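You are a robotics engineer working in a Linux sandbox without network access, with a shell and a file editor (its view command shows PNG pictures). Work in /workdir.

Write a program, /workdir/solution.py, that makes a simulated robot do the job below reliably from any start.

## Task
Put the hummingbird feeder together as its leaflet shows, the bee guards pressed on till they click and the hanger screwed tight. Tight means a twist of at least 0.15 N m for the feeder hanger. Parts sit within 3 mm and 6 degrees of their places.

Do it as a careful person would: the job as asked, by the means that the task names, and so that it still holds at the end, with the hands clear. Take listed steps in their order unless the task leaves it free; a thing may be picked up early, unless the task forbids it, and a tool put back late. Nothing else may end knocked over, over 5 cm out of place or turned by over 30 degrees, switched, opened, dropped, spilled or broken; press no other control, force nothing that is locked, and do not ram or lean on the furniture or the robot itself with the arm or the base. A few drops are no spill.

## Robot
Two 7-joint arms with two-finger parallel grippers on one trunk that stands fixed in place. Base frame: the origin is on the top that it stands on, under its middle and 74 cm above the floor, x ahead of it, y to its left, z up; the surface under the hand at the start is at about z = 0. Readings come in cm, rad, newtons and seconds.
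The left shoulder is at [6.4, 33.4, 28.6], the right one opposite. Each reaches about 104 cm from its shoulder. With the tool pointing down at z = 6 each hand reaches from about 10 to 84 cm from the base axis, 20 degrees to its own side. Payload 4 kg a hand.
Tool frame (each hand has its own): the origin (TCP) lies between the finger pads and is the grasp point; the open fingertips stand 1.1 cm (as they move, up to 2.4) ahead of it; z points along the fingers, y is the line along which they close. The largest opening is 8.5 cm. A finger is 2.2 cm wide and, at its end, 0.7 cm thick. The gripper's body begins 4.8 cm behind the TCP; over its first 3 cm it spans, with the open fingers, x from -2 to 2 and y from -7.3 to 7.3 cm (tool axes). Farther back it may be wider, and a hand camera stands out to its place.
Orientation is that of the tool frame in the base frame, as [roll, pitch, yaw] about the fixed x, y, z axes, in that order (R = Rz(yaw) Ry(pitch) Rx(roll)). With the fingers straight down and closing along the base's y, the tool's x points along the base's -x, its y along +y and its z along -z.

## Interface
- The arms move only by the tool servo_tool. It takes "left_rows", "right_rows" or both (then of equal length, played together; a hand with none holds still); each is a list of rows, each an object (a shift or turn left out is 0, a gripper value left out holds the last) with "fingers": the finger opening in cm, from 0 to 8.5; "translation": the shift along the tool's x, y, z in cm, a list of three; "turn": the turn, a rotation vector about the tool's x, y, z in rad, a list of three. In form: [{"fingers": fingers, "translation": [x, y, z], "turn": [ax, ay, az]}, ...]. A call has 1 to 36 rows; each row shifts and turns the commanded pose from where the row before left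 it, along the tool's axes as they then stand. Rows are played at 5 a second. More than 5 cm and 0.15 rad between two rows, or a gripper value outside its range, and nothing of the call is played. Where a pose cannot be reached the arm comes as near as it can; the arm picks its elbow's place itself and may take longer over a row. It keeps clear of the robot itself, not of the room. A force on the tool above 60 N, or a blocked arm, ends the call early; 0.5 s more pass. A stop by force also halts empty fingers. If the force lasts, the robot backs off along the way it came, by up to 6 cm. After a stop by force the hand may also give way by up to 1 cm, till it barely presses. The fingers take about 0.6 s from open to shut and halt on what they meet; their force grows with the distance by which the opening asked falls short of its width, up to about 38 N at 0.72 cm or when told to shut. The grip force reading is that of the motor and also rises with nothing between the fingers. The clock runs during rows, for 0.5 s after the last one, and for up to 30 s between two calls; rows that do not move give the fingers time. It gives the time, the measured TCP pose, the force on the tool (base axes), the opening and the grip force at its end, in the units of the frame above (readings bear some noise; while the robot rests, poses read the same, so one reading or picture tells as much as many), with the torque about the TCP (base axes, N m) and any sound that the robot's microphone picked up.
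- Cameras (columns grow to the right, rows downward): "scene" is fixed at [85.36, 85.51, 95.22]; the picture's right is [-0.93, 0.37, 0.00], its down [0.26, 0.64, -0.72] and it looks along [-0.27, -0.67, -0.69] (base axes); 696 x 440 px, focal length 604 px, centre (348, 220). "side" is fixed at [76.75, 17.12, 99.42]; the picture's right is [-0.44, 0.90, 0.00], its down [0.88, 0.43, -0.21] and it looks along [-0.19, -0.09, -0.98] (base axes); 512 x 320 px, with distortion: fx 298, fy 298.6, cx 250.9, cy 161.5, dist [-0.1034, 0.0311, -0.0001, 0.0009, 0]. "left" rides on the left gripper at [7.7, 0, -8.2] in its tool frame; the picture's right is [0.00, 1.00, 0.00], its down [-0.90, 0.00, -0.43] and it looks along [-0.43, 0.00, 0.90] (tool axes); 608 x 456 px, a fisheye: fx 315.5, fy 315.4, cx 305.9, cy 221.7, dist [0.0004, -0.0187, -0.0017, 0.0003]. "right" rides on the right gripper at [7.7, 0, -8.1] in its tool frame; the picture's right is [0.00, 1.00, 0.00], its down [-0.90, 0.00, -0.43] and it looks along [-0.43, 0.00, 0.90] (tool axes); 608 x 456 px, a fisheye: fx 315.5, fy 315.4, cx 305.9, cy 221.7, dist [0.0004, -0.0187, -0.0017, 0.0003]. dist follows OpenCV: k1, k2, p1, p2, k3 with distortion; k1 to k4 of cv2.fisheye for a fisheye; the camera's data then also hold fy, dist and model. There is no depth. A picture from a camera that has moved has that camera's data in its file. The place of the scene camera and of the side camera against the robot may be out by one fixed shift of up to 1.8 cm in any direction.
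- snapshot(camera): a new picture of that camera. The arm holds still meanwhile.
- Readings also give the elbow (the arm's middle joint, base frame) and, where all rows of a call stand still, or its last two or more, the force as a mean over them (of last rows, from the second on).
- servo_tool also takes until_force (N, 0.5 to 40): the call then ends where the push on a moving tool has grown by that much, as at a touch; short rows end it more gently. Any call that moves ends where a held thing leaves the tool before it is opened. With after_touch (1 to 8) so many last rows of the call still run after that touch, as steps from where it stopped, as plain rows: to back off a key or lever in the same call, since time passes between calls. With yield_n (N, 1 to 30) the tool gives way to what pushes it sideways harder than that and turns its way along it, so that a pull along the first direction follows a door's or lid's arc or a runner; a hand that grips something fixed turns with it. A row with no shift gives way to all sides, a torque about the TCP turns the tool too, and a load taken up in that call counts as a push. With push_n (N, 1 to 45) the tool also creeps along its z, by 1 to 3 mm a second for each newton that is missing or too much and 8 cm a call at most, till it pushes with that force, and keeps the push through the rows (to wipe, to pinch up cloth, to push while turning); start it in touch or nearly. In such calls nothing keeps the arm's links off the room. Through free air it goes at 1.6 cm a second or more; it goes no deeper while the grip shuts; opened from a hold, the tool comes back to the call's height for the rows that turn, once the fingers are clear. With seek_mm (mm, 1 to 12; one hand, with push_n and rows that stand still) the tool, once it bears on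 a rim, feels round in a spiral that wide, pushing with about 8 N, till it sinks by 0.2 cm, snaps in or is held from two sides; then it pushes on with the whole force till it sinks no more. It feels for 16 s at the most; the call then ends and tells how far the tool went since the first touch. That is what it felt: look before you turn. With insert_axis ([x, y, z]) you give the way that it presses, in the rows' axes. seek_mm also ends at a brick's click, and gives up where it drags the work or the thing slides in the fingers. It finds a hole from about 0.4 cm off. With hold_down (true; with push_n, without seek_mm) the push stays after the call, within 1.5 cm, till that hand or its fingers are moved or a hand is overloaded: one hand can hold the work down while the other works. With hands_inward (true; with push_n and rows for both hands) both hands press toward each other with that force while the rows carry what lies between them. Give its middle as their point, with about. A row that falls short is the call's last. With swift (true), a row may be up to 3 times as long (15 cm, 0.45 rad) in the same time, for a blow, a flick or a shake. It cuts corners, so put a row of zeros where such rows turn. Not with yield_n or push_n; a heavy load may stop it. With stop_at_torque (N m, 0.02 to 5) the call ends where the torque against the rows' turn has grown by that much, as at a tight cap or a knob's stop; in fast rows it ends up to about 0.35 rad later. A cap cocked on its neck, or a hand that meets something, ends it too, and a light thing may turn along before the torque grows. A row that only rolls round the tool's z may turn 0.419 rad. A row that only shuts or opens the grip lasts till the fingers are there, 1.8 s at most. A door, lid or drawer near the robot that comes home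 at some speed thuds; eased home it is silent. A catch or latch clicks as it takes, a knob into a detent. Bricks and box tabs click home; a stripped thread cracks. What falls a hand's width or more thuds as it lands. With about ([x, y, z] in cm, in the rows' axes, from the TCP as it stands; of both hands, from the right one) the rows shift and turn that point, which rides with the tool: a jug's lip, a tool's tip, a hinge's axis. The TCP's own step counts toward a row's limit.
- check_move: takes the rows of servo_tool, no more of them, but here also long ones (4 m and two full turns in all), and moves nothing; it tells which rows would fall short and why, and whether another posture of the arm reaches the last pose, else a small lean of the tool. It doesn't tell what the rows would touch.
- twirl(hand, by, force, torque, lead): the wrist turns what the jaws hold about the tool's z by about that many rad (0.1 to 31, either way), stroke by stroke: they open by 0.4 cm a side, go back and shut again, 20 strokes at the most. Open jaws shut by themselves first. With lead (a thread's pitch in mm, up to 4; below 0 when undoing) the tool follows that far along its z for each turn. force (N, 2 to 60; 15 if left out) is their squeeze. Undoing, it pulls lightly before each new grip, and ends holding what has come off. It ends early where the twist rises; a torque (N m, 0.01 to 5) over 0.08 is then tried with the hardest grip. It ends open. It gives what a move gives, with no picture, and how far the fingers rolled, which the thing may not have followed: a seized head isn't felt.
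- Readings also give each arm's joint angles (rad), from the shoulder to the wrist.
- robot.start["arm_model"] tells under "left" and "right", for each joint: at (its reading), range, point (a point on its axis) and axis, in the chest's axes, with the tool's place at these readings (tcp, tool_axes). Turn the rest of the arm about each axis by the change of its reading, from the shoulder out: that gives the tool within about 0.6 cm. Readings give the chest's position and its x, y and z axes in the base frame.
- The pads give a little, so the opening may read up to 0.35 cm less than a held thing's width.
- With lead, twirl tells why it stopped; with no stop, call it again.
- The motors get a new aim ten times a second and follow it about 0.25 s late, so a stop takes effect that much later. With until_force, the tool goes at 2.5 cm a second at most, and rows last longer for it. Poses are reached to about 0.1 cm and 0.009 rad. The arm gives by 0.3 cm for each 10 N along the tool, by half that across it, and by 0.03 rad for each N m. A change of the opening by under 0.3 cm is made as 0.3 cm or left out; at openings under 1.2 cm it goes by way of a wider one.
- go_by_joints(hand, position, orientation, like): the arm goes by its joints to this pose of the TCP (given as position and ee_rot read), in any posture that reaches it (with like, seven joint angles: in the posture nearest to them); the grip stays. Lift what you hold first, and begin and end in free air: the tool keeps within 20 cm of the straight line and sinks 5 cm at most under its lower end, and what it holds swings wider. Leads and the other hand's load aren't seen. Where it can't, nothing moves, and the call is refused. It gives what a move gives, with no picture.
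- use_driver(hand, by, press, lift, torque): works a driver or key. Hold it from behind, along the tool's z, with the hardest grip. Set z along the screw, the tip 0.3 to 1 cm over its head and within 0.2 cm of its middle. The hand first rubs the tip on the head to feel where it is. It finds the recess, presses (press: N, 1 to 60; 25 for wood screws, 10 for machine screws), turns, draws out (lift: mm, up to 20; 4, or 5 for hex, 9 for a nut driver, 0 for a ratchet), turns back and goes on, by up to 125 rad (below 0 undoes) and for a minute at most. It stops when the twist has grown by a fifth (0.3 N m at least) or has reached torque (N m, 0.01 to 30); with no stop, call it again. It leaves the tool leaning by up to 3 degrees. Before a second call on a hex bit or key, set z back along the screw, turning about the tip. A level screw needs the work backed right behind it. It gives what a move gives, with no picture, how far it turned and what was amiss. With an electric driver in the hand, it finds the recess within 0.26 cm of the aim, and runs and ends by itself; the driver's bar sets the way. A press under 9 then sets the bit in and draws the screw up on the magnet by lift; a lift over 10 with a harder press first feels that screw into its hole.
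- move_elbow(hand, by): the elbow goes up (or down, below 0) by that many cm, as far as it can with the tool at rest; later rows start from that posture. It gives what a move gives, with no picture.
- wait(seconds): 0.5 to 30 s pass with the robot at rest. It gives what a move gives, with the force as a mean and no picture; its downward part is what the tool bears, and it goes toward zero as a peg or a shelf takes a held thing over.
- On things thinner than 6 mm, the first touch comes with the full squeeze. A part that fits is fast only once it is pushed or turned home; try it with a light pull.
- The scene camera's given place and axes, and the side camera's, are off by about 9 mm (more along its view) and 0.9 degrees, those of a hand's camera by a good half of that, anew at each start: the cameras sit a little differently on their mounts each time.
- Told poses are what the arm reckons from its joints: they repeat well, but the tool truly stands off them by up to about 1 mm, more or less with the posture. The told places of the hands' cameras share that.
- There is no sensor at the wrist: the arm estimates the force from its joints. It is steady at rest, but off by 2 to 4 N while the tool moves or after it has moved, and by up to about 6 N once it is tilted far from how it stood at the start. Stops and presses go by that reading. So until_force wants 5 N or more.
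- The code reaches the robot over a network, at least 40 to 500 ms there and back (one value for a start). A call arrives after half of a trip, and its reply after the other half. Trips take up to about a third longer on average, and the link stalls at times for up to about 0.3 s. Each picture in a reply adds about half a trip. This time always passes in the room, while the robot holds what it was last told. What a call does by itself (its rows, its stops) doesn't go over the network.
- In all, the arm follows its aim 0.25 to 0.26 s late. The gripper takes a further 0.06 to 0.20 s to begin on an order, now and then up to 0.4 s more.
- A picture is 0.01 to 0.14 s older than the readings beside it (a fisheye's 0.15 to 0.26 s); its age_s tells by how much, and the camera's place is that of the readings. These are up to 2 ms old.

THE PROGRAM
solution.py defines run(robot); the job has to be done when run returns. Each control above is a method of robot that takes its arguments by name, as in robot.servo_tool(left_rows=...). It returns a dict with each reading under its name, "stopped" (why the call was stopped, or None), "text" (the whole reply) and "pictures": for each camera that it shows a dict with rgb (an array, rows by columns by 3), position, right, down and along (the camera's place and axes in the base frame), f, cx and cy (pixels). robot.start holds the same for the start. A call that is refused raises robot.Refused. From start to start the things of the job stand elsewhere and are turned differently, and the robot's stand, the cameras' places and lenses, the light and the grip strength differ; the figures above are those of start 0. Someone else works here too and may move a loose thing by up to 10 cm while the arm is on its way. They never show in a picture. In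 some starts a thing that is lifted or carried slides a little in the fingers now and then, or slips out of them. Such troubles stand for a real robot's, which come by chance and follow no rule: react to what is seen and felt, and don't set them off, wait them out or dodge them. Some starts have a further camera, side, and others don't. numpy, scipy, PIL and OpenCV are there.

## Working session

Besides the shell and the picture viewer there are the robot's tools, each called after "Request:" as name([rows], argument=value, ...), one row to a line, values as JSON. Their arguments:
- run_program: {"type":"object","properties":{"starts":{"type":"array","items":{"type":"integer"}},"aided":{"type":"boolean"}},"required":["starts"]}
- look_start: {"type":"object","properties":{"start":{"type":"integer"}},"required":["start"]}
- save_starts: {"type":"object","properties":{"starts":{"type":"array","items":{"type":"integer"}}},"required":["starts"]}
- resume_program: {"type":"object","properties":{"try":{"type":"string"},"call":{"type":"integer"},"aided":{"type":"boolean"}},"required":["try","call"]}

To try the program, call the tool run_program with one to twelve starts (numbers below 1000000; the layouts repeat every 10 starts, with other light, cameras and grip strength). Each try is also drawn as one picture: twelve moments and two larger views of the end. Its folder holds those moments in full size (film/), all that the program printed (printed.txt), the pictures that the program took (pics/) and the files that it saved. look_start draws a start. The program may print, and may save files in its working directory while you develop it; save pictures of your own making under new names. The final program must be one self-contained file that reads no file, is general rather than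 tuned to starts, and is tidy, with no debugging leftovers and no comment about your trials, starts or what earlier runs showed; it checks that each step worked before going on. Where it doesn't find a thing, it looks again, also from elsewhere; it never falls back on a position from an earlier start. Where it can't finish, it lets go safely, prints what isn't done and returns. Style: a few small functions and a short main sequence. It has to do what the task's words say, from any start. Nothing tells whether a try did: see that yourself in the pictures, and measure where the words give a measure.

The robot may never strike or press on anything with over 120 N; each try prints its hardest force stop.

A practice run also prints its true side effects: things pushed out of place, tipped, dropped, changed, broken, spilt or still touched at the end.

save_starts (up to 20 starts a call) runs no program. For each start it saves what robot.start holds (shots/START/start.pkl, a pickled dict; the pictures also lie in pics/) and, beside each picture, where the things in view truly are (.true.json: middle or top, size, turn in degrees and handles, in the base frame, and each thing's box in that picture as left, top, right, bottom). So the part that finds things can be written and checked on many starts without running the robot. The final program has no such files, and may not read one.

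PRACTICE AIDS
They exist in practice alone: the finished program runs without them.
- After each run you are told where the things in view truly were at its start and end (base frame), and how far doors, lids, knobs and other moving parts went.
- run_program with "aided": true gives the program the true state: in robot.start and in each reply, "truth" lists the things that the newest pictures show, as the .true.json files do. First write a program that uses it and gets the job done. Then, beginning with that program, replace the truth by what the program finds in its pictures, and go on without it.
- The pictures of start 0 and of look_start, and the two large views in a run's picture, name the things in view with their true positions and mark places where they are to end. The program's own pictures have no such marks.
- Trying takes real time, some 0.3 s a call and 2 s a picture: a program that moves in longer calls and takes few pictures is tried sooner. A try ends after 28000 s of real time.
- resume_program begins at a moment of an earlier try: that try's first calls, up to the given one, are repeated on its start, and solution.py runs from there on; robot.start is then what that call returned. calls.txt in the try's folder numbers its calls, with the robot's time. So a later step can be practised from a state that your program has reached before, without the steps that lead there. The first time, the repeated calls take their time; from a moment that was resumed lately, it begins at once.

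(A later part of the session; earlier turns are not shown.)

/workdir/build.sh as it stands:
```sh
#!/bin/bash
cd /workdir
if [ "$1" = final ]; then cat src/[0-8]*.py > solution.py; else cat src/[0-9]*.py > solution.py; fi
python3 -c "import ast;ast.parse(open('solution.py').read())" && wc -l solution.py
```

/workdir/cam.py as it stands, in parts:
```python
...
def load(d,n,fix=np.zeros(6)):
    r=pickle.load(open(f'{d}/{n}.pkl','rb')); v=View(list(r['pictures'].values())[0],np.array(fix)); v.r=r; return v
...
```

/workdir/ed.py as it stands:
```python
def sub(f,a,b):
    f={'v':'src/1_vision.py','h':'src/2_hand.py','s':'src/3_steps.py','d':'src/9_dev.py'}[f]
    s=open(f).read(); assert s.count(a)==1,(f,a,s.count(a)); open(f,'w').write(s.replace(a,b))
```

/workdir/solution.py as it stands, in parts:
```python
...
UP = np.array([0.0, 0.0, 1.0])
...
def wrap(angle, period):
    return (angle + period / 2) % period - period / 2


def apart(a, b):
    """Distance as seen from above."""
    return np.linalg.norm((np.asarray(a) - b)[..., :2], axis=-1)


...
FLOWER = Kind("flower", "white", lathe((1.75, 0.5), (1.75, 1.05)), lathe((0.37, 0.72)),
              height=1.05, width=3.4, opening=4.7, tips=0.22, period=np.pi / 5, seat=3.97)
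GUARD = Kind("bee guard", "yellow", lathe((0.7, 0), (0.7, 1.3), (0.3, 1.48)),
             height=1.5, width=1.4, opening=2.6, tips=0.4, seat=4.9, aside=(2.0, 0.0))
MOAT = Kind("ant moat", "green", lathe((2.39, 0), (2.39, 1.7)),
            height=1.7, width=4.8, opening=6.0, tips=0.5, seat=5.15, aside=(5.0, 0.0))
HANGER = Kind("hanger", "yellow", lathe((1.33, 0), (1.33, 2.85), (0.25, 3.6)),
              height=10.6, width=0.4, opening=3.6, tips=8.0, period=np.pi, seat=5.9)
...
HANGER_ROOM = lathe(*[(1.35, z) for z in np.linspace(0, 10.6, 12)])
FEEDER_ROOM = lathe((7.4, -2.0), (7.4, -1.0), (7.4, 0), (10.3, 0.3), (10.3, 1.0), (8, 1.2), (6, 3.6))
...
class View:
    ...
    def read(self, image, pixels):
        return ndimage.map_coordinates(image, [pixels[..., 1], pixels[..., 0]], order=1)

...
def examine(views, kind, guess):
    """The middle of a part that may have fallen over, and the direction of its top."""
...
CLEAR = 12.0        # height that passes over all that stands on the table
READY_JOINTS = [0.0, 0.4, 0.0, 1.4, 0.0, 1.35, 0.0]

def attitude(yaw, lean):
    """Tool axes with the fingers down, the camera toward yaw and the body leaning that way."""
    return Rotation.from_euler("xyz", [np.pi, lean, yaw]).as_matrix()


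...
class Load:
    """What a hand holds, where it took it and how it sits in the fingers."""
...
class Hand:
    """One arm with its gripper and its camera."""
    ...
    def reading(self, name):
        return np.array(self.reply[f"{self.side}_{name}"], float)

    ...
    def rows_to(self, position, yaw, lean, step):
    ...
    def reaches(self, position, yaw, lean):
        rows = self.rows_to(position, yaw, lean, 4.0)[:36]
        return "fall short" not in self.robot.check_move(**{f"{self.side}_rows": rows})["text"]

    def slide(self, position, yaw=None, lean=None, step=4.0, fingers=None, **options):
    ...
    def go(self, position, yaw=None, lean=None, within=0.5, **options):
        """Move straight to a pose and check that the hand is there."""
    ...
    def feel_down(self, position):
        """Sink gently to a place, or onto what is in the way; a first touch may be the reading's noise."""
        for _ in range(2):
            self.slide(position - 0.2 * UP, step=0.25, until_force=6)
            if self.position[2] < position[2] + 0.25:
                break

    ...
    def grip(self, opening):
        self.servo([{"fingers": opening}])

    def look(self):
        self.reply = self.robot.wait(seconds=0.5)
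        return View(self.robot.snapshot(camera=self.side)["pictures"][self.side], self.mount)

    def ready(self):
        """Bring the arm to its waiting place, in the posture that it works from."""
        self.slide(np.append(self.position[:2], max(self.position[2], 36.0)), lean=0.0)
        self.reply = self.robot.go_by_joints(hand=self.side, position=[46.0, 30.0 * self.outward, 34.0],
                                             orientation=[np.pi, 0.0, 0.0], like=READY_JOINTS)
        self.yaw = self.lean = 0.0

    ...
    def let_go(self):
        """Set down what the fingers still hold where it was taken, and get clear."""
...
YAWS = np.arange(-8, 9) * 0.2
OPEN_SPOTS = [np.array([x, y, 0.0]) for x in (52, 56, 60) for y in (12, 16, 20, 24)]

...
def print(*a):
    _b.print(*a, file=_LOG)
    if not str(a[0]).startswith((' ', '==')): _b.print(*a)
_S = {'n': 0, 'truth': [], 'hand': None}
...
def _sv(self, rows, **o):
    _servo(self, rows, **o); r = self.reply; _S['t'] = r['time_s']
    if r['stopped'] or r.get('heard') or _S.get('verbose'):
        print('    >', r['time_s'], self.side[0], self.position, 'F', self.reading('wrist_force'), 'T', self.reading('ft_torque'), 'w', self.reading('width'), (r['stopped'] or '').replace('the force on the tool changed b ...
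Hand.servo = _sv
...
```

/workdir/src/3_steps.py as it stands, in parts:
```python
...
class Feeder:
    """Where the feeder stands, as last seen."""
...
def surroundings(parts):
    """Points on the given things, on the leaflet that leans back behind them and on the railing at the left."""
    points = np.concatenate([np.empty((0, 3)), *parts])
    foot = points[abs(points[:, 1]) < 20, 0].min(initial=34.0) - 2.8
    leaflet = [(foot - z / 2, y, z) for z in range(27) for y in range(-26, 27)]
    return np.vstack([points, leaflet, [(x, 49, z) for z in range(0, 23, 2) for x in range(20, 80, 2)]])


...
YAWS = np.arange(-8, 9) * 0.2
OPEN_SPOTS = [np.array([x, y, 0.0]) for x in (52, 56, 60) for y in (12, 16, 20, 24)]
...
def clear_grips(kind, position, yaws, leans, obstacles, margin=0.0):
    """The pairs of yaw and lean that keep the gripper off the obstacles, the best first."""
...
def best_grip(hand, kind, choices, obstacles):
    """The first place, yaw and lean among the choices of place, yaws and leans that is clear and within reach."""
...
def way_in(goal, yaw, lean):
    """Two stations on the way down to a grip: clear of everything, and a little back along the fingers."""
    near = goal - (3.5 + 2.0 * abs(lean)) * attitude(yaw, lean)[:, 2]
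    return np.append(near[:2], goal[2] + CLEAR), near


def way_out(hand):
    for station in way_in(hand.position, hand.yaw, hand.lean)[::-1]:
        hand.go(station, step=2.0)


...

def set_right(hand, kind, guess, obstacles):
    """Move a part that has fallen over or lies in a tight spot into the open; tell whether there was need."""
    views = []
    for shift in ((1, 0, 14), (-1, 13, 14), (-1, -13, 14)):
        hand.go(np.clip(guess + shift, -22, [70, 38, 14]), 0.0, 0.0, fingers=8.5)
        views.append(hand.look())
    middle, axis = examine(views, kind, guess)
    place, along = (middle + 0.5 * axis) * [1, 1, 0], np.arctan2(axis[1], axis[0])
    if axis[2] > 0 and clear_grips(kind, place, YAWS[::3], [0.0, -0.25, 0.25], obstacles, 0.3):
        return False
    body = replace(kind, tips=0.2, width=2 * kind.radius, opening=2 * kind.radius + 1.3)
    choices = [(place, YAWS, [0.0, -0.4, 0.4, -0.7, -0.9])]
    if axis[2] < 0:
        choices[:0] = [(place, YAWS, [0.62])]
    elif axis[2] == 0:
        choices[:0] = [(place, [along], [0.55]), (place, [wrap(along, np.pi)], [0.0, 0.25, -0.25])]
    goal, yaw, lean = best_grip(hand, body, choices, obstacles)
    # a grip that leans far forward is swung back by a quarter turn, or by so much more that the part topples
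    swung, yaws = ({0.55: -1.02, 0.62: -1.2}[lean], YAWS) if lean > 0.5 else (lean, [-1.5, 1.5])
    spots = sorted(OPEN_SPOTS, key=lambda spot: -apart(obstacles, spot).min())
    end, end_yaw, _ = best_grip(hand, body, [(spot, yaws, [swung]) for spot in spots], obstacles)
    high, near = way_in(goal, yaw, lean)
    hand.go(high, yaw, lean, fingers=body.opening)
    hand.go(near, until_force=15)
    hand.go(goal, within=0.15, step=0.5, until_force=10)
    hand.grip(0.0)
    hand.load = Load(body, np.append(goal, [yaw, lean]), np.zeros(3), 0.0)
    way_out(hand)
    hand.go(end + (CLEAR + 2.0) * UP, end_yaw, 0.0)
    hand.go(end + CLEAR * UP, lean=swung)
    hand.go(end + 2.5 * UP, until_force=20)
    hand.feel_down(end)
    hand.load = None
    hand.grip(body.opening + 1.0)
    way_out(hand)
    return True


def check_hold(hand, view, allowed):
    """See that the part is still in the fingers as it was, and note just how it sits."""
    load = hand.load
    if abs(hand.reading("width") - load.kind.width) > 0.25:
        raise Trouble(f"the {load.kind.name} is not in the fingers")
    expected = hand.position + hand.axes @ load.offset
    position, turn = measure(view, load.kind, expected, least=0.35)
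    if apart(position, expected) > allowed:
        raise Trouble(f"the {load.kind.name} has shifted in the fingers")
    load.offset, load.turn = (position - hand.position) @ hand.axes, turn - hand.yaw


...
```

```bash
cd /workdir && cat > e4.py <<'E'
exec(open('ed.py').read())
s=open('src/3_steps.py').read()
a=s.index('def set_right'); b=s.index('def check_hold')
new='''def set_right(hand, kind, guess, obstacles):
    """Move a part that has fallen over or lies in a tight spot into the open; tell whether there was need."""
    views = []
    for shift in ((1, 0, 14), (-1, 13, 14), (-1, -13, 14)):
        hand.go(np.clip(guess + shift, -22, [70, 38, 14]), 0.0, 0.0, fingers=8.5)
        views.append(hand.look())
    middle, axis = examine(views, kind, guess)
    place, along = (middle + 0.5 * axis) * [1, 1, 0], np.arctan2(axis[1], axis[0])
    if axis[2] > 0 and clear_grips(kind, place, YAWS[::3], [0.0, -0.25, 0.25], obstacles, 0.3):
        return False
    choices = [(place, YAWS, [0.0, -0.4, 0.4, -0.7, -0.9])]
    if axis[2] < 0:
        choices[:0] = [(place, YAWS, [0.62])]
    elif axis[2] == 0:
        choices[:0] = [(place, [along], [0.55]), (place, [wrap(along, np.pi)], [0.0, 0.25, -0.25])]
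    move_part(hand, kind, choices, obstacles)
    return True


def move_part(hand, kind, choices, obstacles):
    """Take a part by the best of those grips and set it down in the open."""
    body = replace(kind, tips=0.2, width=2 * kind.radius, opening=2 * kind.radius + 1.3)
    goal, yaw, lean = best_grip(hand, body, choices, obstacles)
    # a grip that leans far forward is swung back by a quarter turn, or by so much more that the part topples
    swung, yaws = ({0.55: -1.02, 0.62: -1.2}[lean], YAWS) if lean > 0.5 else (lean, [-1.5, 1.5])
    spots = sorted(OPEN_SPOTS, key=lambda spot: -apart(obstacles, spot).min())
    end, end_yaw, _ = best_grip(hand, body, [(spot, yaws, [swung]) for spot in spots], obstacles)
    high, near = way_in(goal, yaw, lean)
    hand.go(high, yaw, lean, fingers=body.opening)
    hand.go(near, until_force=15)
    hand.go(goal, within=0.15, step=0.5, until_force=10)
    hand.grip(0.0)
    hand.load = Load(body, np.append(goal, [yaw, lean]), np.zeros(3), 0.0)
    way_out(hand)
    hand.go(end + (CLEAR + 2.0) * UP, end_yaw, 0.0)
    hand.go(end + CLEAR * UP, lean=swung)
    hand.go(end + 2.5 * UP, until_force=20)
    hand.feel_down(end)
    hand.load = None
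    hand.grip(body.opening + 1.0)
    way_out(hand)


'''
open('src/3_steps.py','w').write(s[:a]+new+s[b:])
E
python3 e4.py; cat > rig.py <<'E'

_KN = {'flower': FLOWER, 'guard': GUARD, 'moat': MOAT, 'hanger': HANGER}
_W = {}
def world(hand):
    """truth of loose parts, merged over scene snapshots"""
    t = hand.robot.snapshot(camera='scene').get('truth', []) 
    return [(k, np.array(i['centre']), i) for i in t for n, k in _KN.items() if n in i['name']]
def show(hand, tag=''):
    print('WORLD', tag, [(k.name[-5:], c.tolist(), i['tilt']) for k, c, i in world(hand)])
def obst(hand, feeder, me):
    w = [(k, c * [1, 1, 0]) for k, c, i in world(hand) if apart(c, me) > 0.8]
    return surroundings([c + (HANGER_ROOM if k is HANGER else k.shape) for k, c in w] + [feeder.position + FEEDER_ROOM])
def setup(robot, mount, pos, spoke):
    left, feeder = Hand(robot, "left"), Feeder()
    left.mount = np.array(mount); feeder.position = np.array(pos); feeder.spoke = np.radians(spoke)
    return left, feeder
def three(hand, guess):
    for shift in ((1, 0, 14), (-1, 13, 14), (-1, -13, 14)):
        hand.go(np.clip(guess + shift, -22, [70, 38, 14]), 0.0, 0.0, fingers=8.5)
        hand.look()
    print('three', _S['n'] - 2, guess)
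E
./build.sh; cat rig.py >> solution.py; cat >> solution.py <<'E'
def run(robot):
    left, feeder = setup(robot, [-0.2509, 0.1477, 0.4076, -0.0056, 0.0059, -0.0002], [48.49, -3.6, 2.8], -23.5)
    left.ready(); show(left); _S['verbose'] = True
    for kind, c, lean in ((FLOWER, [48.3, 19.5, 0], 0.62), (MOAT, [57.2, 28.9, 0], 0.62), (GUARD, [39.9, 22.0, 0], 0.55)):
        c = np.array(c); before = [p for k, p, i in world(left) if k is kind]
        try:
            left.ready()
            move_part(left, kind, [(c, YAWS, [lean])], obst(left, feeder, c))
        except Trouble as e:
            print('fail', kind.name, e); left.let_go()
        left.ready(); show(left, kind.name)
        for k, p, i in world(left):
            if k is kind and all(apart(p, q) > 0.5 for q in before): three(left, p * [1, 1, 0])
E
```

```text
979 solution.py
```

Request:
resume_program(try="021_start40", call=92, aided=true)

```text
start 40: the program ran to its end; ended at 282 s after 104 calls; force stops 0; side effects: none; picture: runs/024_start40/film.png
truly, at the start (base frame, cm): nectar basin middle [48.4, -3.8, 3.4], turned 78.0 degrees; feeder cover middle [52.0, -30.0, 1.5], turned 67.0 degrees; feeder flower middle [61.4, 9.2, 0.5], turned 98.0 degrees; feeder flower middle [54.7, 10.4, 0.5], turned 92.0 degrees; feeder flower middle [47.1, 9.4, 0.5], turned 144.0 degrees; feeder flower middle [48.3, 19.5, 0.5], turned 160.0 degrees; ant moat middle [57.2, 28.9, 0.9], turned 92.0 degrees; bee guard middle [37.3, 3.4, 0.8], turned 86.0 degrees; bee guard middle [39.9, 22.0, 0.8], turned 94.0 degrees; bee guard middle [35.8, 13.3, 0.8], turned 87.0 degrees; bee guard middle [39.1, 14.6, 0.8], turned 77.0 degrees; feeder hanger middle [40.1, 28.3, 5.3], turned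 86.0 degrees; feeder leaflet middle [21.2, 2.6, 13.3], turned 96.0 degrees
truly, at the end (base frame, cm): nectar basin middle [48.5, -3.7, 3.4], turned 78.0 degrees; feeder cover middle [48.5, -3.7, 4.3], turned 67.0 degrees; feeder flower middle [61.4, 9.2, 0.5], turned 98.0 degrees; feeder flower middle [54.7, 10.4, 0.5], turned 92.0 degrees; feeder flower middle [47.1, 9.4, 0.5], turned 144.0 degrees; feeder flower middle [48.2, 19.5, 0.5], turned 161.0 degrees; ant moat middle [57.2, 29.0, 0.9], turned 92.0 degrees; bee guard middle [37.3, 3.4, 0.8], turned 86.0 degrees; bee guard middle [57.9, 20.3, 0.7], turned 84.0 degrees; bee guard middle [35.8, 13.3, 0.8], turned 87.0 degrees; bee guard middle [39.1, 14.6, 0.8], turned 77.0 degrees; feeder hanger middle [40.1, 28.3, 5.3], turned 86.0 degrees; pulp cup middle [32.0, -56.2, 3.5], turned 90.0 degrees; feeder leaflet middle [21.2, 2.6, 13.3], turned 96.0 degrees; juice cup middle [34.5, -66.8, 3.5], turned 90.0 degrees; juicer auger middle [15.5, -55.8, 3.5], turned 90.0 degrees
WORLD  [('lower', [61.4, 9.2, 0.5], 0), ('lower', [54.7, 10.4, 0.5], 0), ('lower', [47.1, 9.4, 0.5], 0), ('lower', [48.3, 19.5, 0.5], 0), (' moat', [57.2, 28.9, 0.9], 0), ('guard', [37.3, 3.4, 0.8], 0), ('guard', [39.9, 22.0, 0.8], 0), ('guard', [35.8, 13.3, 0.8], 0), ('guard', [39.1, 14.6, 0.8], 0), ('anger', [40.1, 28.3, 5.3], 0)]
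fail flower the left hand was stopped: stopped in row 2 (left hand): the arm was blocked; the commanded pose is now the measured one
WORLD flower [('lower', [61.4, 9.2, 0.5], 0), ('lower', [54.7, 10.4, 0.5], 0), ('lower', [47.1, 9.4, 0.5], 0), ('lower', [48.2, 19.5, 0.5], 0), (' moat', [57.2, 28.9, 0.9], 0), ('guard', [37.3, 3.4, 0.8], 0), ('guard', [39.9, 22.0, 0.8], 0), ('guard', [35.8, 13.3, 0.8], 0), ('guard', [39.1, 14.6, 0.8], 0), ('anger', [40.1, 28.3, 5.3], 0)]
fail ant moat the left hand does not reach there
WORLD ant moat [('lower', [61.4, 9.2, 0.5], 0), ('lower', [54.7, 10.4, 0.5], 0), ('lower', [47.1, 9.4, 0.5], 0), ('lower', [48.2, 19.5, 0.5], 0), (' moat', [57.2, 29.0, 0.9], 0), ('guard', [37.3, 3.4, 0.8], 0), ('guard', [39.9, 22.0, 0.8], 0), ('guard', [35.8, 13.3, 0.8], 0), ('guard', [39.1, 14.6, 0.8], 0), ('anger', [40.1, 28.3, 5.3], 0)]
WORLD bee guard [('lower', [61.4, 9.2, 0.5], 0), ('lower', [54.7, 10.4, 0.5], 0), ('lower', [47.1, 9.4, 0.5], 0), ('lower', [48.2, 19.5, 0.5], 0), (' moat', [57.2, 29.0, 0.9], 0), ('guard', [37.3, 3.4, 0.8], 0), ('guard', [57.9, 20.3, 0.7], 90), ('guard', [35.8, 13.3, 0.8], 0), ('guard', [39.1, 14.6, 0.8], 0), ('anger', [40.1, 28.3, 5.3], 0)]
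three 3 [57.9 20.3  0. ]
```

```bash
cd /workdir; grep -v '^WORLD' runs/024_start40/log.txt | cut -c1-200 | head -70; grep -n "" runs/024_start40/calls.txt | sed -n 93,150p | cut -c1-110
```

```text
    > 146.2 l [46.02 30.01 35.97] F [ 0.  -1.8  0.3] T [0.3  0.16 0.02] w 8.51  
  . best_grip [L flower choices arr] -> [[49.02 19.5   2.74] 0.00 0.62] 
  . best_grip [L flower choices arr] -> [[59.58 13.08  2.07] -1.20 -1.20] 
    > 150.5 l [51.94 19.6  14.86] F [-0.3 -2.5  0. ] T [ 0.4  -0.1  -0.23] w 4.84  
    > 154.4 l [51.67 19.52  6.55] F [ 2.  -1.8  1. ] T [ 0.44  0.16 -0.09] w 4.84  
    > 157.1 l [49.06 19.51  2.74] F [ 1.8 -3.   1.3] T [ 0.67  0.07 -0.25] w 4.84  
    > 159.6 l [49.07 19.5   2.76] F [ 1.1 -2.8  3.8] T [ 0.7   0.07 -0.22] w 3.6  
    > 160.8 l [51.8  19.5   6.59] F [ 0.9 -2.4 -0.3] T [ 0.54  0.27 -0.21] w 3.6  
    > 162.4 l [51.85 19.45 14.81] F [-0.2 -2.6  0.7] T [ 0.51 -0.05 -0.26] w 3.6  
    > 165.9 l [59.52 13.06 15.94] F [ 0.6 -1.4 -0.3] T [0.5  0.15 0.06] w 3.6  
    > 168.3 l [59.62 13.12 14.13] F [-0.8  4.5 -0.6] T [ 0.01  0.2  -0.11] w 3.6  
    > 170.7 l [59.77 12.92 11.65] F [0.  3.4 1.3] T [ 0.42  0.15 -0.12] w 3.6 stopped in row 2 (left hand): the arm was blocked; the commanded pose is now the measured one 
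fail flower the left hand was stopped: stopped in row 2 (left hand): the arm was blocked; the commanded pose is now the measured one
    > 172.9 l [59.78 12.95 14.75] F [-0.2  2.9  1.5] T [ 0.43  0.1  -0.09] w 3.6  
    > 177.9 l [49.04 19.5  14.72] F [ 1.3 -2.6 -0.3] T [ 0.51  0.01 -0.27] w 3.6  
    > 183.0 l [48.99 19.54  3.67] F [ 0.9 -1.9  0.4] T [ 0.43  0.1  -0.16] w 3.6  
    > 184.6 l [49.03 19.46  2.77] F [ 0.4 -2.1  5.4] T [ 0.53  0.05 -0.19] w 3.6  
    > 186.2 l [49.03 19.46  2.76] F [ 1.4 -2.6  0.8] T [ 0.57  0.03 -0.18] w 4.88  
    > 188.8 l [49.02 19.48 23.8 ] F [ 1.7 -3.   0.2] T [ 0.71  0.16 -0.31] w 4.88  
  . after let_go v1 []
    > 191.8 l [49.02 19.44 35.99] F [0.6 0.1 0.6] T [0.27 0.08 0.08] w 4.88  
    > 196.1 l [46.02 30.   36.03] F [ 1.1 -0.7  0.7] T [0.18 0.21 0.18] w 4.88  
  . best_grip [L ant moat choices arr] -> [[57.76 28.66  2.59] -0.40 0.62] 
  . best_grip [L ant moat choices arr] -> [[59.19 24.55  2.01] -0.60 -1.20] 
    > 202.5 l [60.23 27.7  14.81] F [ 0.3 -3.7  1.8] T [ 0.66 -0.09 -0.21] w 6.08  
    > 203.3 l [60.23 27.71 14.83] F [ 0.3 -3.7  1.7] T [ 0.67 -0.07 -0.2 ] w 6.08  
    > 204.1 l [60.06 27.7  14.63] F [ 1.7 -3.   0.8] T [ 0.66 -0.04 -0.1 ] w 6.08  
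    > 208.1 l [60.29 27.52  6.51] F [ 1.1 -2.7  0.7] T [ 0.53  0.06 -0.07] w 6.08  
    > 210.7 l [57.81 28.71  2.59] F [ 1.7 -3.5  0.2] T [ 0.62  0.23 -0.24] w 6.08  
    > 212.2 l [57.83 28.7   2.6 ] F [ 1.7 -3.4  0.3] T [ 0.64  0.17 -0.18] w 4.75  
    > 213.4 l [60.3  27.72  6.44] F [ 1.5 -3.9  0.3] T [ 0.85  0.14 -0.28] w 4.75  
    > 214.9 l [60.22 27.59 11.32] F [ 1.7 -2.9 -0.7] T [ 0.71  0.15 -0.26] w 4.75  
    > 215.7 l [60.19 27.64 12.12] F [ 0.9 -3.   1. ] T [ 0.55 -0.1  -0.25] w 4.75  
    > 216.5 l [60.08 27.73 12.65] F [ 0.6 -3.9  1. ] T [ 0.6  -0.01 -0.39] w 4.75  
fail ant moat the left hand does not reach there
    > 218.5 l [59.94 27.72 13.19] F [ 1.4 -2.9  1.3] T [ 0.67  0.05 -0.24] w 4.75  
    > 219.4 l [57.73 28.63 14.66] F [ 1.7 -3.9  1.7] T [ 0.74  0.04 -0.39] w 4.75  
    > 224.5 l [57.75 28.7   3.49] F [ 0.  -2.6  0.3] T [ 0.58 -0.11 -0.02] w 4.75  
    > 226.4 l [57.8  28.67  2.61] F [ 0.5 -3.7  3.6] T [ 0.63 -0.32 -0.3 ] w 4.75 stopped in row 5 (left hand): the force on the tool changed by as much as was asked; the commanded pose now li 
    > 227.6 l [57.8  28.67  2.61] F [ 0.3 -3.6  3.1] T [ 0.63 -0.32 -0.29] w 6.05  
    > 229.4 l [57.9  28.7  18.25] F [ 1.7 -4.   0.4] T [ 0.56  0.32 -0.35] w 6.05  
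  . after let_go v2 []
    > 232.4 l [57.82 28.73 35.98] F [ 1.1 -0.4  0.5] T [0.28 0.25 0.07] w 6.05  
    > 235.8 l [46.   30.   36.03] F [-0.5 -1.4 -0.7] T [ 0.54 -0.12 -0.08] w 6.05  
  . best_grip [L bee guard choices arr] -> [[40.48 21.6   2.86] -0.60 0.55] 
  . best_grip [L bee guard choices arr] -> [[58.85 20.    2.42] 0.00 -1.02] 
    > 239.9 l [42.52 20.23 14.85] F [ 1.9 -3.4  0.4] T [ 0.68  0.3  -0.05] w 2.75  
    > 243.8 l [42.5  20.29  6.78] F [ 1.5 -2.5 -0.5] T [0.49 0.22 0.  ] w 2.75  
    > 246.4 l [40.43 21.55  2.9 ] F [ 1.1 -2.5 -0.6] T [ 0.54  0.22 -0.21] w 2.75  
    > 247.7 l [40.42 21.56  2.88] F [ 1.3 -2.6  0.1] T [ 0.52  0.14 -0.14] w 1.44  
    > 248.9 l [42.5  20.17  6.81] F [ 1.7 -2.5  0. ] T [ 0.44  0.25 -0.16] w 1.44  
    > 250.5 l [42.36 20.21 14.87] F [-0.3 -2.6 -0.8] T [ 0.54 -0.09 -0.29] w 1.44  
    > 253.1 l [58.87 19.95 16.48] F [ 0.7 -1.4  0.4] T [0.21 0.12 0.11] w 1.44  
    > 255.8 l [58.81 19.99 14.39] F [0.4 1.8 0.8] T [0.05 0.12 0.09] w 1.44  
    > 260.2 l [58.86 20.13  4.8 ] F [0.4 1.4 1.5] T [0.23 0.44 0.1 ] w 1.44  
    > 263.1 l [58.81 20.    2.3 ] F [0.4 2.4 0.8] T [0.32 0.19 0.06] w 1.44  
    > 264.1 l [58.81 20.    2.28] F [0.4 2.4 0.8] T [0.33 0.2  0.05] w 3.73  
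    > 265.3 l [54.1  19.94  5.24] F [0.6 1.6 1.9] T [ 0.24  0.42 -0.01] w 3.73  
    > 266.9 l [54.09 20.04 14.32] F [-1.3  0.9  0.2] T [0.4  0.12 0.32] w 3.73  
    > 270.1 l [54.12 20.05 36.08] F [ 1.  -1.  -0.7] T [0.41 0.21 0.12] w 3.73  
    > 274.7 l [58.98 20.31 13.98] F [ 0.8 -0.6 -0.5] T [0.32 0.24 0.13] w 8.51  
    > 277.4 l [56.9  33.31 14.11] F [ 0.5 -0.6 -0.5] T [ 0.35 -0.01  0.08] w 8.51  
    > 280.8 l [56.89  7.26 13.97] F [ 1.2 -0.8  0.6] T [0.4  0.25 0.09] w 8.51  
three 3 [57.9 20.3  0. ]
93:93 141.6 s servo_tool
94:94 145.0 s go_by_joints
95:95 145.1 s snapshot
96:96 145.3 s snapshot
97:97 146.2 s servo_tool
98:98 147.2 s go_by_joints
99:99 147.3 s snapshot
100:100 147.5 s check_move
101:101 147.6 s check_move
102:102 147.8 s check_move
103:103 147.9 s check_move
104:104 150.5 s servo_tool
105:105 154.4 s servo_tool
106:106 157.1 s servo_tool
107:107 159.6 s servo_tool
108:108 160.8 s servo_tool
109:109 162.4 s servo_tool
110:110 165.9 s servo_tool
111:111 168.3 s servo_tool
112:112 170.7 s servo_tool
113:113 171.8 s wait
114:114 172.9 s servo_tool
115:115 177.9 s servo_tool
116:116 183.0 s servo_tool
117:117 184.6 s servo_tool
118:118 186.2 s servo_tool
119:119 188.8 s servo_tool
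120:120 189.9 s wait
121:121 190.1 s snapshot
122:122 191.8 s servo_tool
123:123 193.9 s go_by_joints
124:124 194.0 s snapshot
125:125 194.2 s snapshot
126:126 194.4 s snapshot
127:127 196.1 s servo_tool
128:128 197.1 s go_by_joints
129:129 197.2 s snapshot
130:130 197.4 s check_move
131:131 197.5 s check_move
132:132 197.6 s check_move
133:133 197.8 s check_move
134:134 197.9 s check_move
135:135 198.0 s check_move
136:136 198.1 s check_move
137:137 198.2 s check_move
138:138 198.3 s check_move
139:139 198.5 s check_move
140:140 202.5 s servo_tool
141:141 203.3 s servo_tool
142:142 204.1 s servo_tool
143:143 208.1 s servo_tool
144:144 210.7 s servo_tool
145:145 212.2 s servo_tool
146:146 213.4 s servo_tool
147:147 214.9 s servo_tool
148:148 215.7 s servo_tool
149:149 216.5 s servo_tool
150:150 217.7 s wait
```

```bash
cd /workdir && python3 - <<'E'
import pickle,numpy as np
np.set_printoptions(precision=2,suppress=True)
s=pickle.load(open('shots/0/start.pkl','rb'))
m=s['arm_model']['left']; 
print(m.keys() if hasattr(m,'keys') else type(m))
for k,v in m.items(): print(k,v)
E
ls runs/024_start40/film
```

```text
dict_keys(['at', 'range', 'point', 'axis', 'slides', 'tcp', 'tool_axes'])
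at [0.83758, 0.47997, 1.42262, 1.63729, -0.47787, 1.44339, -2.50874]
range [[-3.05433, 3.05433], [-2.19911, 2.19911], [-3.05433, 3.05433], [0.03491, 2.53073], [-3.05433, 3.05433], [-2.04204, 2.04204], [-3.05433, 3.05433]]
point [[6.0, 33.0, -12.83], [6.4, 33.36, 0.0], [13.38, 26.57, 18.66], [20.18, 18.87, 37.03], [37.16, 30.61, 34.1], [45.65, 36.81, 32.75], [45.66, 36.8, 16.01]]
axis [[0.0, 0.0, -1.0], [0.743, 0.6693, 0.0], [0.3091, -0.3431, 0.887], [-0.4775, 0.7506, 0.4567], [0.8001, 0.5862, -0.1269], [-0.591, 0.8067, 0.0006], [-0.0002, 0.0006, -1.0]]
slides [False, False, False, False, False, False, False]
tcp [45.65, 36.81, 1.8]
tool_axes [[-1.0, 0.0006, 0.0002], [0.0006, 1.0, 0.0006], [-0.0002, 0.0006, -1.0]]
00_140s.png
01_145s.png
02_157s.png
03_178s.png
04_194s.png
05_194s.png
06_219s.png
07_235s.png
08_235s.png
09_250s.png
10_272s.png
11_282s.png
```

View /workdir/runs/024_start40/film.png

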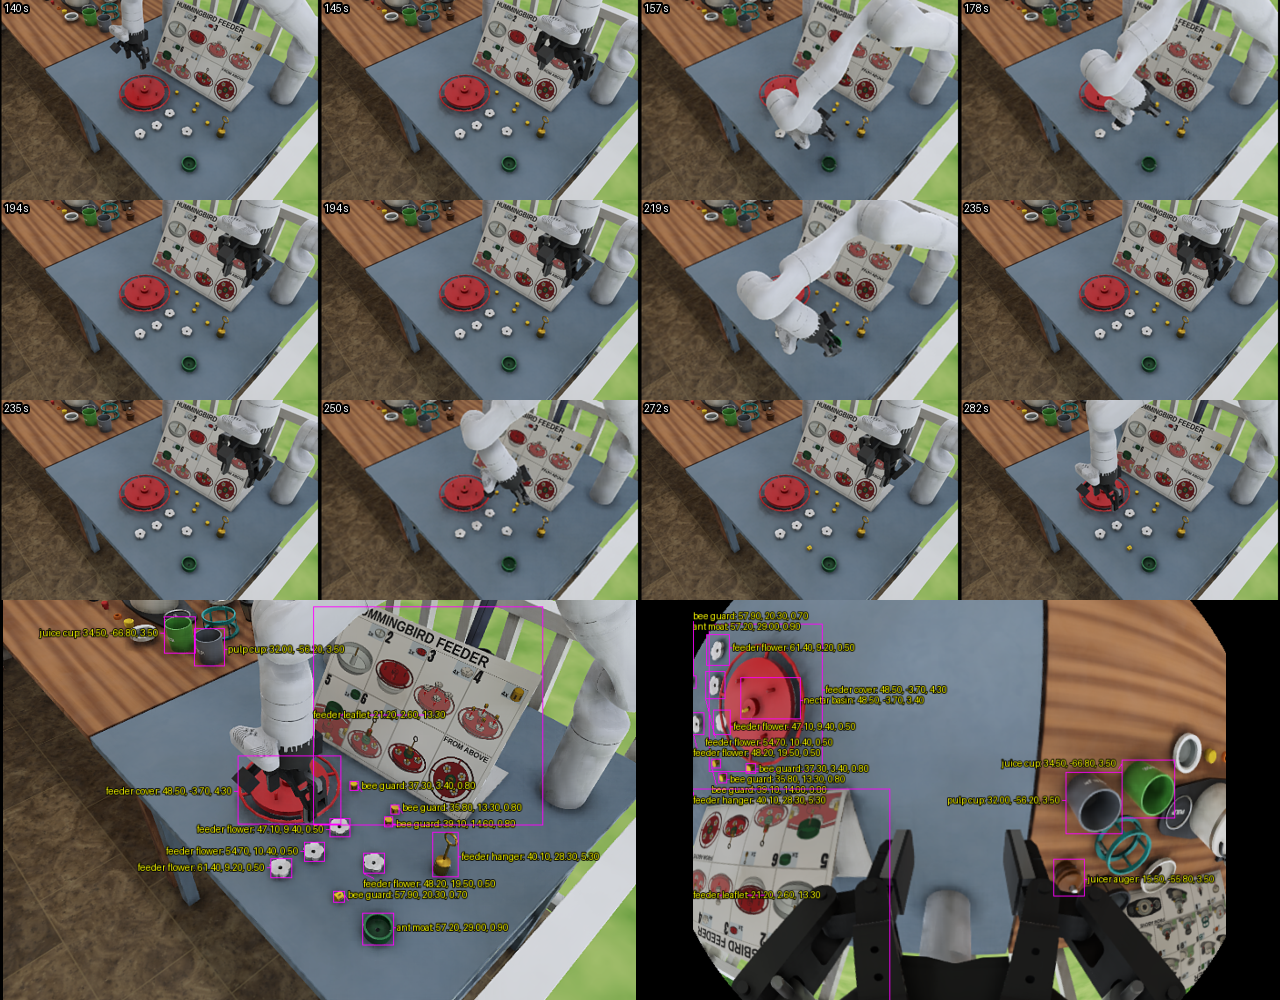

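```bash
cd /workdir && cat > e5.py <<'E'
exec(open('ed.py').read())
sub('h','''        rows = self.rows_to(position, yaw, lean, 4.0)[:36]
        return "fall short" not in self.robot.check_move(**{f"{self.side}_rows": rows})["text"]
''','''        wrist = position - WRIST * attitude(yaw, lean)[:, 2]
        return 31 < np.linalg.norm(wrist - self.shoulder) < 70.5 and wrist[1] * self.outward < 43
''')
sub('h','''READY_JOINTS =''','''WRIST = 31.0        # from the wrist's middle to the TCP
READY_JOINTS =''')
sub('s','''for x in (52, 56, 60) for y in (12, 16, 20, 24)]''','''for x in (52, 57, 62, 67) for y in (12, 17, 22, 27, 32)]''')
sub('s','''    swung, yaws = ({0.55: -1.02, 0.62: -1.2}[lean], YAWS) if lean > 0.5 else (lean, [-1.5, 1.5])
''','''    swung = {0.55: -1.02, 0.62: -1.2}.get(lean, lean)
    yaws = [0.0, -0.3, 0.3] if swung < -0.3 else [-1.5, 1.5]
''')
sub('d',"'w', self.reading('width'), (r","'w', self.reading('width'), 'E', self.reading('elbow').round(0), (r")
E
python3 e5.py; ./build.sh; cat rig.py >> solution.py; cat >> solution.py <<'E'
def run(robot):
    left, feeder = setup(robot, [-0.2509, 0.1477, 0.4076, -0.0056, 0.0059, -0.0002], [48.49, -3.6, 2.8], -23.5)
    left.ready(); _S['verbose'] = True
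    for kind, c, lean in ((FLOWER, [48.2, 19.5, 0], 0.62), (MOAT, [57.2, 29.0, 0], 0.62)):
        c = np.array(c); before = [p for k, p, i in world(left) if k is kind]
        try:
            left.ready()
            move_part(left, kind, [(c, YAWS, [lean])], obst(left, feeder, c))
        except Trouble as e:
            print('fail', kind.name, e); left.let_go()
        left.ready(); show(left, kind.name)
        for k, p, i in world(left):
            if k is kind and all(apart(p, q) > 0.5 for q in before): three(left, p * [1, 1, 0])
E
tail -1 runs/024_start40/calls.txt
```

```text
981 solution.py
196 282.0 s snapshot
```

Request:
resume_program(try="024_start40", call=196, aided=true)

```text
start 40: the program ran to its end; ended at 310 s after 28 calls; force stops 0; side effects: none; picture: runs/025_start40/film.png
truly, at the start (base frame, cm): nectar basin middle [48.4, -3.8, 3.4], turned 78.0 degrees; feeder cover middle [52.0, -30.0, 1.5], turned 67.0 degrees; feeder flower middle [61.4, 9.2, 0.5], turned 98.0 degrees; feeder flower middle [54.7, 10.4, 0.5], turned 92.0 degrees; feeder flower middle [47.1, 9.4, 0.5], turned 144.0 degrees; feeder flower middle [48.3, 19.5, 0.5], turned 160.0 degrees; ant moat middle [57.2, 28.9, 0.9], turned 92.0 degrees; bee guard middle [37.3, 3.4, 0.8], turned 86.0 degrees; bee guard middle [39.9, 22.0, 0.8], turned 94.0 degrees; bee guard middle [35.8, 13.3, 0.8], turned 87.0 degrees; bee guard middle [39.1, 14.6, 0.8], turned 77.0 degrees; feeder hanger middle [40.1, 28.3, 5.3], turned 86.0 degrees; feeder leaflet middle [21.2, 2.6, 13.3], turned 96.0 degrees
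truly, at the end (base frame, cm): nectar basin middle [48.5, -3.7, 3.4], turned 78.0 degrees; feeder cover middle [48.5, -3.7, 4.3], turned 67.0 degrees; feeder flower middle [61.4, 9.2, 0.5], turned 98.0 degrees; feeder flower middle [54.7, 10.4, 0.5], turned 92.0 degrees; feeder flower middle [47.1, 9.4, 0.5], turned 144.0 degrees; feeder flower middle [48.2, 19.5, 0.5], turned 161.0 degrees; ant moat middle [57.3, 29.0, 0.9], turned 92.0 degrees; bee guard middle [37.3, 3.4, 0.8], turned 86.0 degrees; bee guard middle [58.1, 21.2, 0.7], turned 67.0 degrees; bee guard middle [35.8, 13.3, 0.8], turned 87.0 degrees; bee guard middle [39.1, 14.6, 0.8], turned 77.0 degrees; feeder hanger middle [40.1, 28.3, 5.3], turned 86.0 degrees; pulp cup middle [32.0, -56.2, 3.5], turned 90.0 degrees; juice cup middle [34.5, -66.8, 3.5], turned 90.0 degrees; juicer auger middle [15.5, -55.8, 3.5], turned 90.0 degrees; feeder leaflet middle [21.2, 2.6, 13.3], turned 96.0 degrees
fail flower there is no room for the flower
WORLD flower [('lower', [61.4, 9.2, 0.5], 0), ('lower', [54.7, 10.4, 0.5], 0), ('lower', [47.1, 9.4, 0.5], 0), ('lower', [48.2, 19.5, 0.5], 0), (' moat', [57.3, 29.0, 0.9], 0), ('guard', [37.3, 3.4, 0.8], 0), ('guard', [58.1, 21.2, 0.7], 90), ('guard', [35.8, 13.3, 0.8], 0), ('guard', [39.1, 14.6, 0.8], 0), ('anger', [40.1, 28.3, 5.3], 0)]
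fail ant moat there is no room for the ant moat
WORLD ant moat [('lower', [61.4, 9.2, 0.5], 0), ('lower', [54.7, 10.4, 0.5], 0), ('lower', [47.1, 9.4, 0.5], 0), ('lower', [48.2, 19.5, 0.5], 0), (' moat', [57.3, 29.0, 0.9], 0), ('guard', [37.3, 3.4, 0.8], 0), ('guard', [58.1, 21.2, 0.7], 90), ('guard', [35.8, 13.3, 0.8], 0), ('guard', [39.1, 14.6, 0.8], 0), ('anger', [40.1, 28.3, 5.3], 0)]
```

```bash
cd /workdir && grep -v '^WORLD' runs/025_start40/log.txt | cut -c1-170 | head -70
```

```text
    > 291.5 l [46.03 29.93 36.03] F [ 0.5 -1.4  1.7] T [0.52 0.25 0.24] w 8.51 E [15. 33. 70.]  
  . best_grip [L flower choices arr] -> [[48.92 19.5   2.74] 0.00 0.62] 
  ! best_grip [L flower choices arr] there is no room for the flower
fail flower there is no room for the flower
    > 295.5 l [45.97 30.04 34.02] F [ 0.8 -1.3  0.7] T [0.4  0.16 0.23] w 8.51 E [15. 34. 70.]  
    > 296.8 l [45.95 30.02 23.95] F [ 1.6 -1.5  0.4] T [0.33 0.14 0.24] w 8.51 E [18. 34. 69.]  
  . after let_go v1 [('guard', [58.1, 21.2, 0.7], 90)]
    > 299.6 l [45.97 29.99 36.04] F [ 0.5 -1.2 -0.2] T [0.45 0.17 0.06] w 8.51 E [15. 34. 70.]  
    > 302.0 l [45.98 30.02 36.09] F [ 0.2 -1.3 -0.4] T [ 0.39  0.   -0.04] w 8.51 E [15. 34. 70.]  
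  . best_grip [L ant moat choices arr] -> [[57.7  29.35  2.59] 0.60 0.62] 
  ! best_grip [L ant moat choices arr] there is no room for the ant moat
fail ant moat there is no room for the ant moat
    > 305.1 l [45.97 30.02 33.98] F [ 1.2 -0.5  0.6] T [0.33 0.22 0.15] w 8.51 E [15. 34. 70.]  
    > 306.4 l [46.03 29.98 23.97] F [ 2.  -0.5 -0.9] T [0.28 0.34 0.15] w 8.51 E [18. 34. 69.]  
  . after let_go v2 [('guard', [58.1, 21.2, 0.7], 90)]
    > 308.9 l [46.02 29.98 35.96] F [ 1.4 -1.  -0.3] T [0.37 0.19 0.08] w 8.51 E [15. 34. 70.]  
```

```bash
cd /workdir && cat > e6.py <<'E'
exec(open('ed.py').read())
sub('s','''for x in (52, 57, 62, 67) for y in (12, 17, 22, 27, 32)]''','''for x in range(50, 71, 4) for y in range(1, 38, 4) if np.hypot(x, y - 33) < 72]''')
sub('s','''yaws = [0.0, -0.3, 0.3] if''','''yaws = [0.0, -0.3, 0.3, -0.6] if''')
E
python3 e6.py; ./build.sh; cat rig.py >> solution.py; cat > rigA.py <<'E'
def run(robot):
    left, feeder = setup(robot, [-0.2509, 0.1477, 0.4076, -0.0056, 0.0059, -0.0002], [48.49, -3.6, 2.8], -23.5)
    left.ready(); _S['verbose'] = True
    for kind, c, lean in ((FLOWER, [48.2, 19.5, 0], 0.62), (MOAT, [57.2, 29.0, 0], 0.62)):
        c = np.array(c); before = [p for k, p, i in world(left) if k is kind]
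        try:
            left.ready()
            move_part(left, kind, [(c, YAWS, [lean])], obst(left, feeder, c))
        except Trouble as e:
            print('fail', kind.name, e); left.let_go()
        left.ready(); show(left, kind.name)
        for k, p, i in world(left):
            if k is kind and all(apart(p, q) > 0.5 for q in before): three(left, p * [1, 1, 0])
E
cat rigA.py >> solution.py
```

```text
981 solution.py
```

Request:
resume_program(try="024_start40", call=196, aided=true)

```text
start 40: the program crashed; ended at 383 s after 53 calls; force stops 0; side effects: hb moat on the floor; picture: runs/026_start40/film.png
truly, at the start (base frame, cm): nectar basin middle [48.4, -3.8, 3.4], turned 78.0 degrees; feeder cover middle [52.0, -30.0, 1.5], turned 67.0 degrees; feeder flower middle [61.4, 9.2, 0.5], turned 98.0 degrees; feeder flower middle [54.7, 10.4, 0.5], turned 92.0 degrees; feeder flower middle [47.1, 9.4, 0.5], turned 144.0 degrees; feeder flower middle [48.3, 19.5, 0.5], turned 160.0 degrees; ant moat middle [57.2, 28.9, 0.9], turned 92.0 degrees; bee guard middle [37.3, 3.4, 0.8], turned 86.0 degrees; bee guard middle [39.9, 22.0, 0.8], turned 94.0 degrees; bee guard middle [35.8, 13.3, 0.8], turned 87.0 degrees; bee guard middle [39.1, 14.6, 0.8], turned 77.0 degrees; feeder hanger middle [40.1, 28.3, 5.3], turned 86.0 degrees; feeder leaflet middle [21.2, 2.6, 13.3], turned 96.0 degrees
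truly, at the end (base frame, cm): nectar basin middle [48.5, -3.7, 3.4], turned 78.0 degrees; feeder cover middle [48.5, -3.7, 4.3], turned 67.0 degrees; feeder flower middle [61.4, 9.2, 0.5], turned 98.0 degrees; feeder flower middle [54.7, 10.4, 0.5], turned 92.0 degrees; feeder flower middle [47.1, 9.4, 0.5], turned 144.0 degrees; feeder flower middle [48.4, 19.5, 0.5], turned 154.0 degrees; ant moat middle [-226.7, 437.3, -71.6], turned 128.0 degrees; bee guard middle [37.3, 3.4, 0.8], turned 86.0 degrees; bee guard middle [58.1, 21.2, 0.7], turned 67.0 degrees; bee guard middle [35.8, 13.3, 0.8], turned 87.0 degrees; bee guard middle [39.1, 14.6, 0.8], turned 77.0 degrees; feeder hanger middle [40.1, 28.3, 5.3], turned 86.0 degrees; pulp cup middle [32.0, -56.2, 3.5], turned 90.0 degrees; feeder leaflet middle [18.3, 2.3, 13.3], turned 96.0 degrees; juice cup middle [34.5, -66.8, 3.5], turned 90.0 degrees; juicer auger middle [15.5, -55.8, 3.5], turned 90.0 degrees
fail flower the left hand was stopped: stopped in row 3 (left hand): the arm was blocked (forearm on something outside); the commanded pose is now the measured one
WORLD flower [('lower', [61.4, 9.2, 0.5], 0), ('lower', [54.7, 10.4, 0.5], 0), ('lower', [47.1, 9.4, 0.5], 0), ('lower', [48.4, 19.5, 0.5], 0), (' moat', [57.3, 29.0, 0.9], 0), ('guard', [37.3, 3.4, 0.8], 0), ('guard', [58.1, 21.2, 0.7], 90), ('guard', [35.8, 13.3, 0.8], 0), ('guard', [39.1, 14.6, 0.8], 0), ('anger', [40.1, 28.3, 5.3], 0)]
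WORLD ant moat [('lower', [61.4, 9.2, 0.5], 0), ('lower', [54.7, 10.4, 0.5], 0), ('lower', [47.1, 9.4, 0.5], 0), ('lower', [48.4, 19.5, 0.5], 0), (' moat', [-160.7, 354.7, -71.6], 90), ('guard', [37.3, 3.4, 0.8], 0), ('guard', [58.1, 21.2, 0.7], 90), ('guard', [35.8, 13.3, 0.8], 0), ('guard', [39.1, 14.6, 0.8], 0), ('anger', [40.1, 28.3, 5.3], 0)]
Traceback (most recent call last):
  File "solution.py", line 1015, in run
    if k is kind and all(apart(p, q) > 0.5 for q in before): three(left, p * [1, 1, 0])
                                                             ~~~~~^^^^^^^^^^^^^^^^^^^^^
  File "solution.py", line 1000, in three
    hand.go(np.clip(guess + shift, -22, [70, 38, 14]), 0.0, 0.0, fingers=8.5)
    ~~~~~~~^^^^^^^^^^^^^^^^^^^^^^^^^^^^^^^^^^^^^^^^^^^^^^^^^^^^^^^^^^^^^^^^^^
  File "solution.py", line 388, in go
    raise Trouble(f"the {self.side} hand does not reach there")
<run_path>.Trouble: the left hand does not reach there
```

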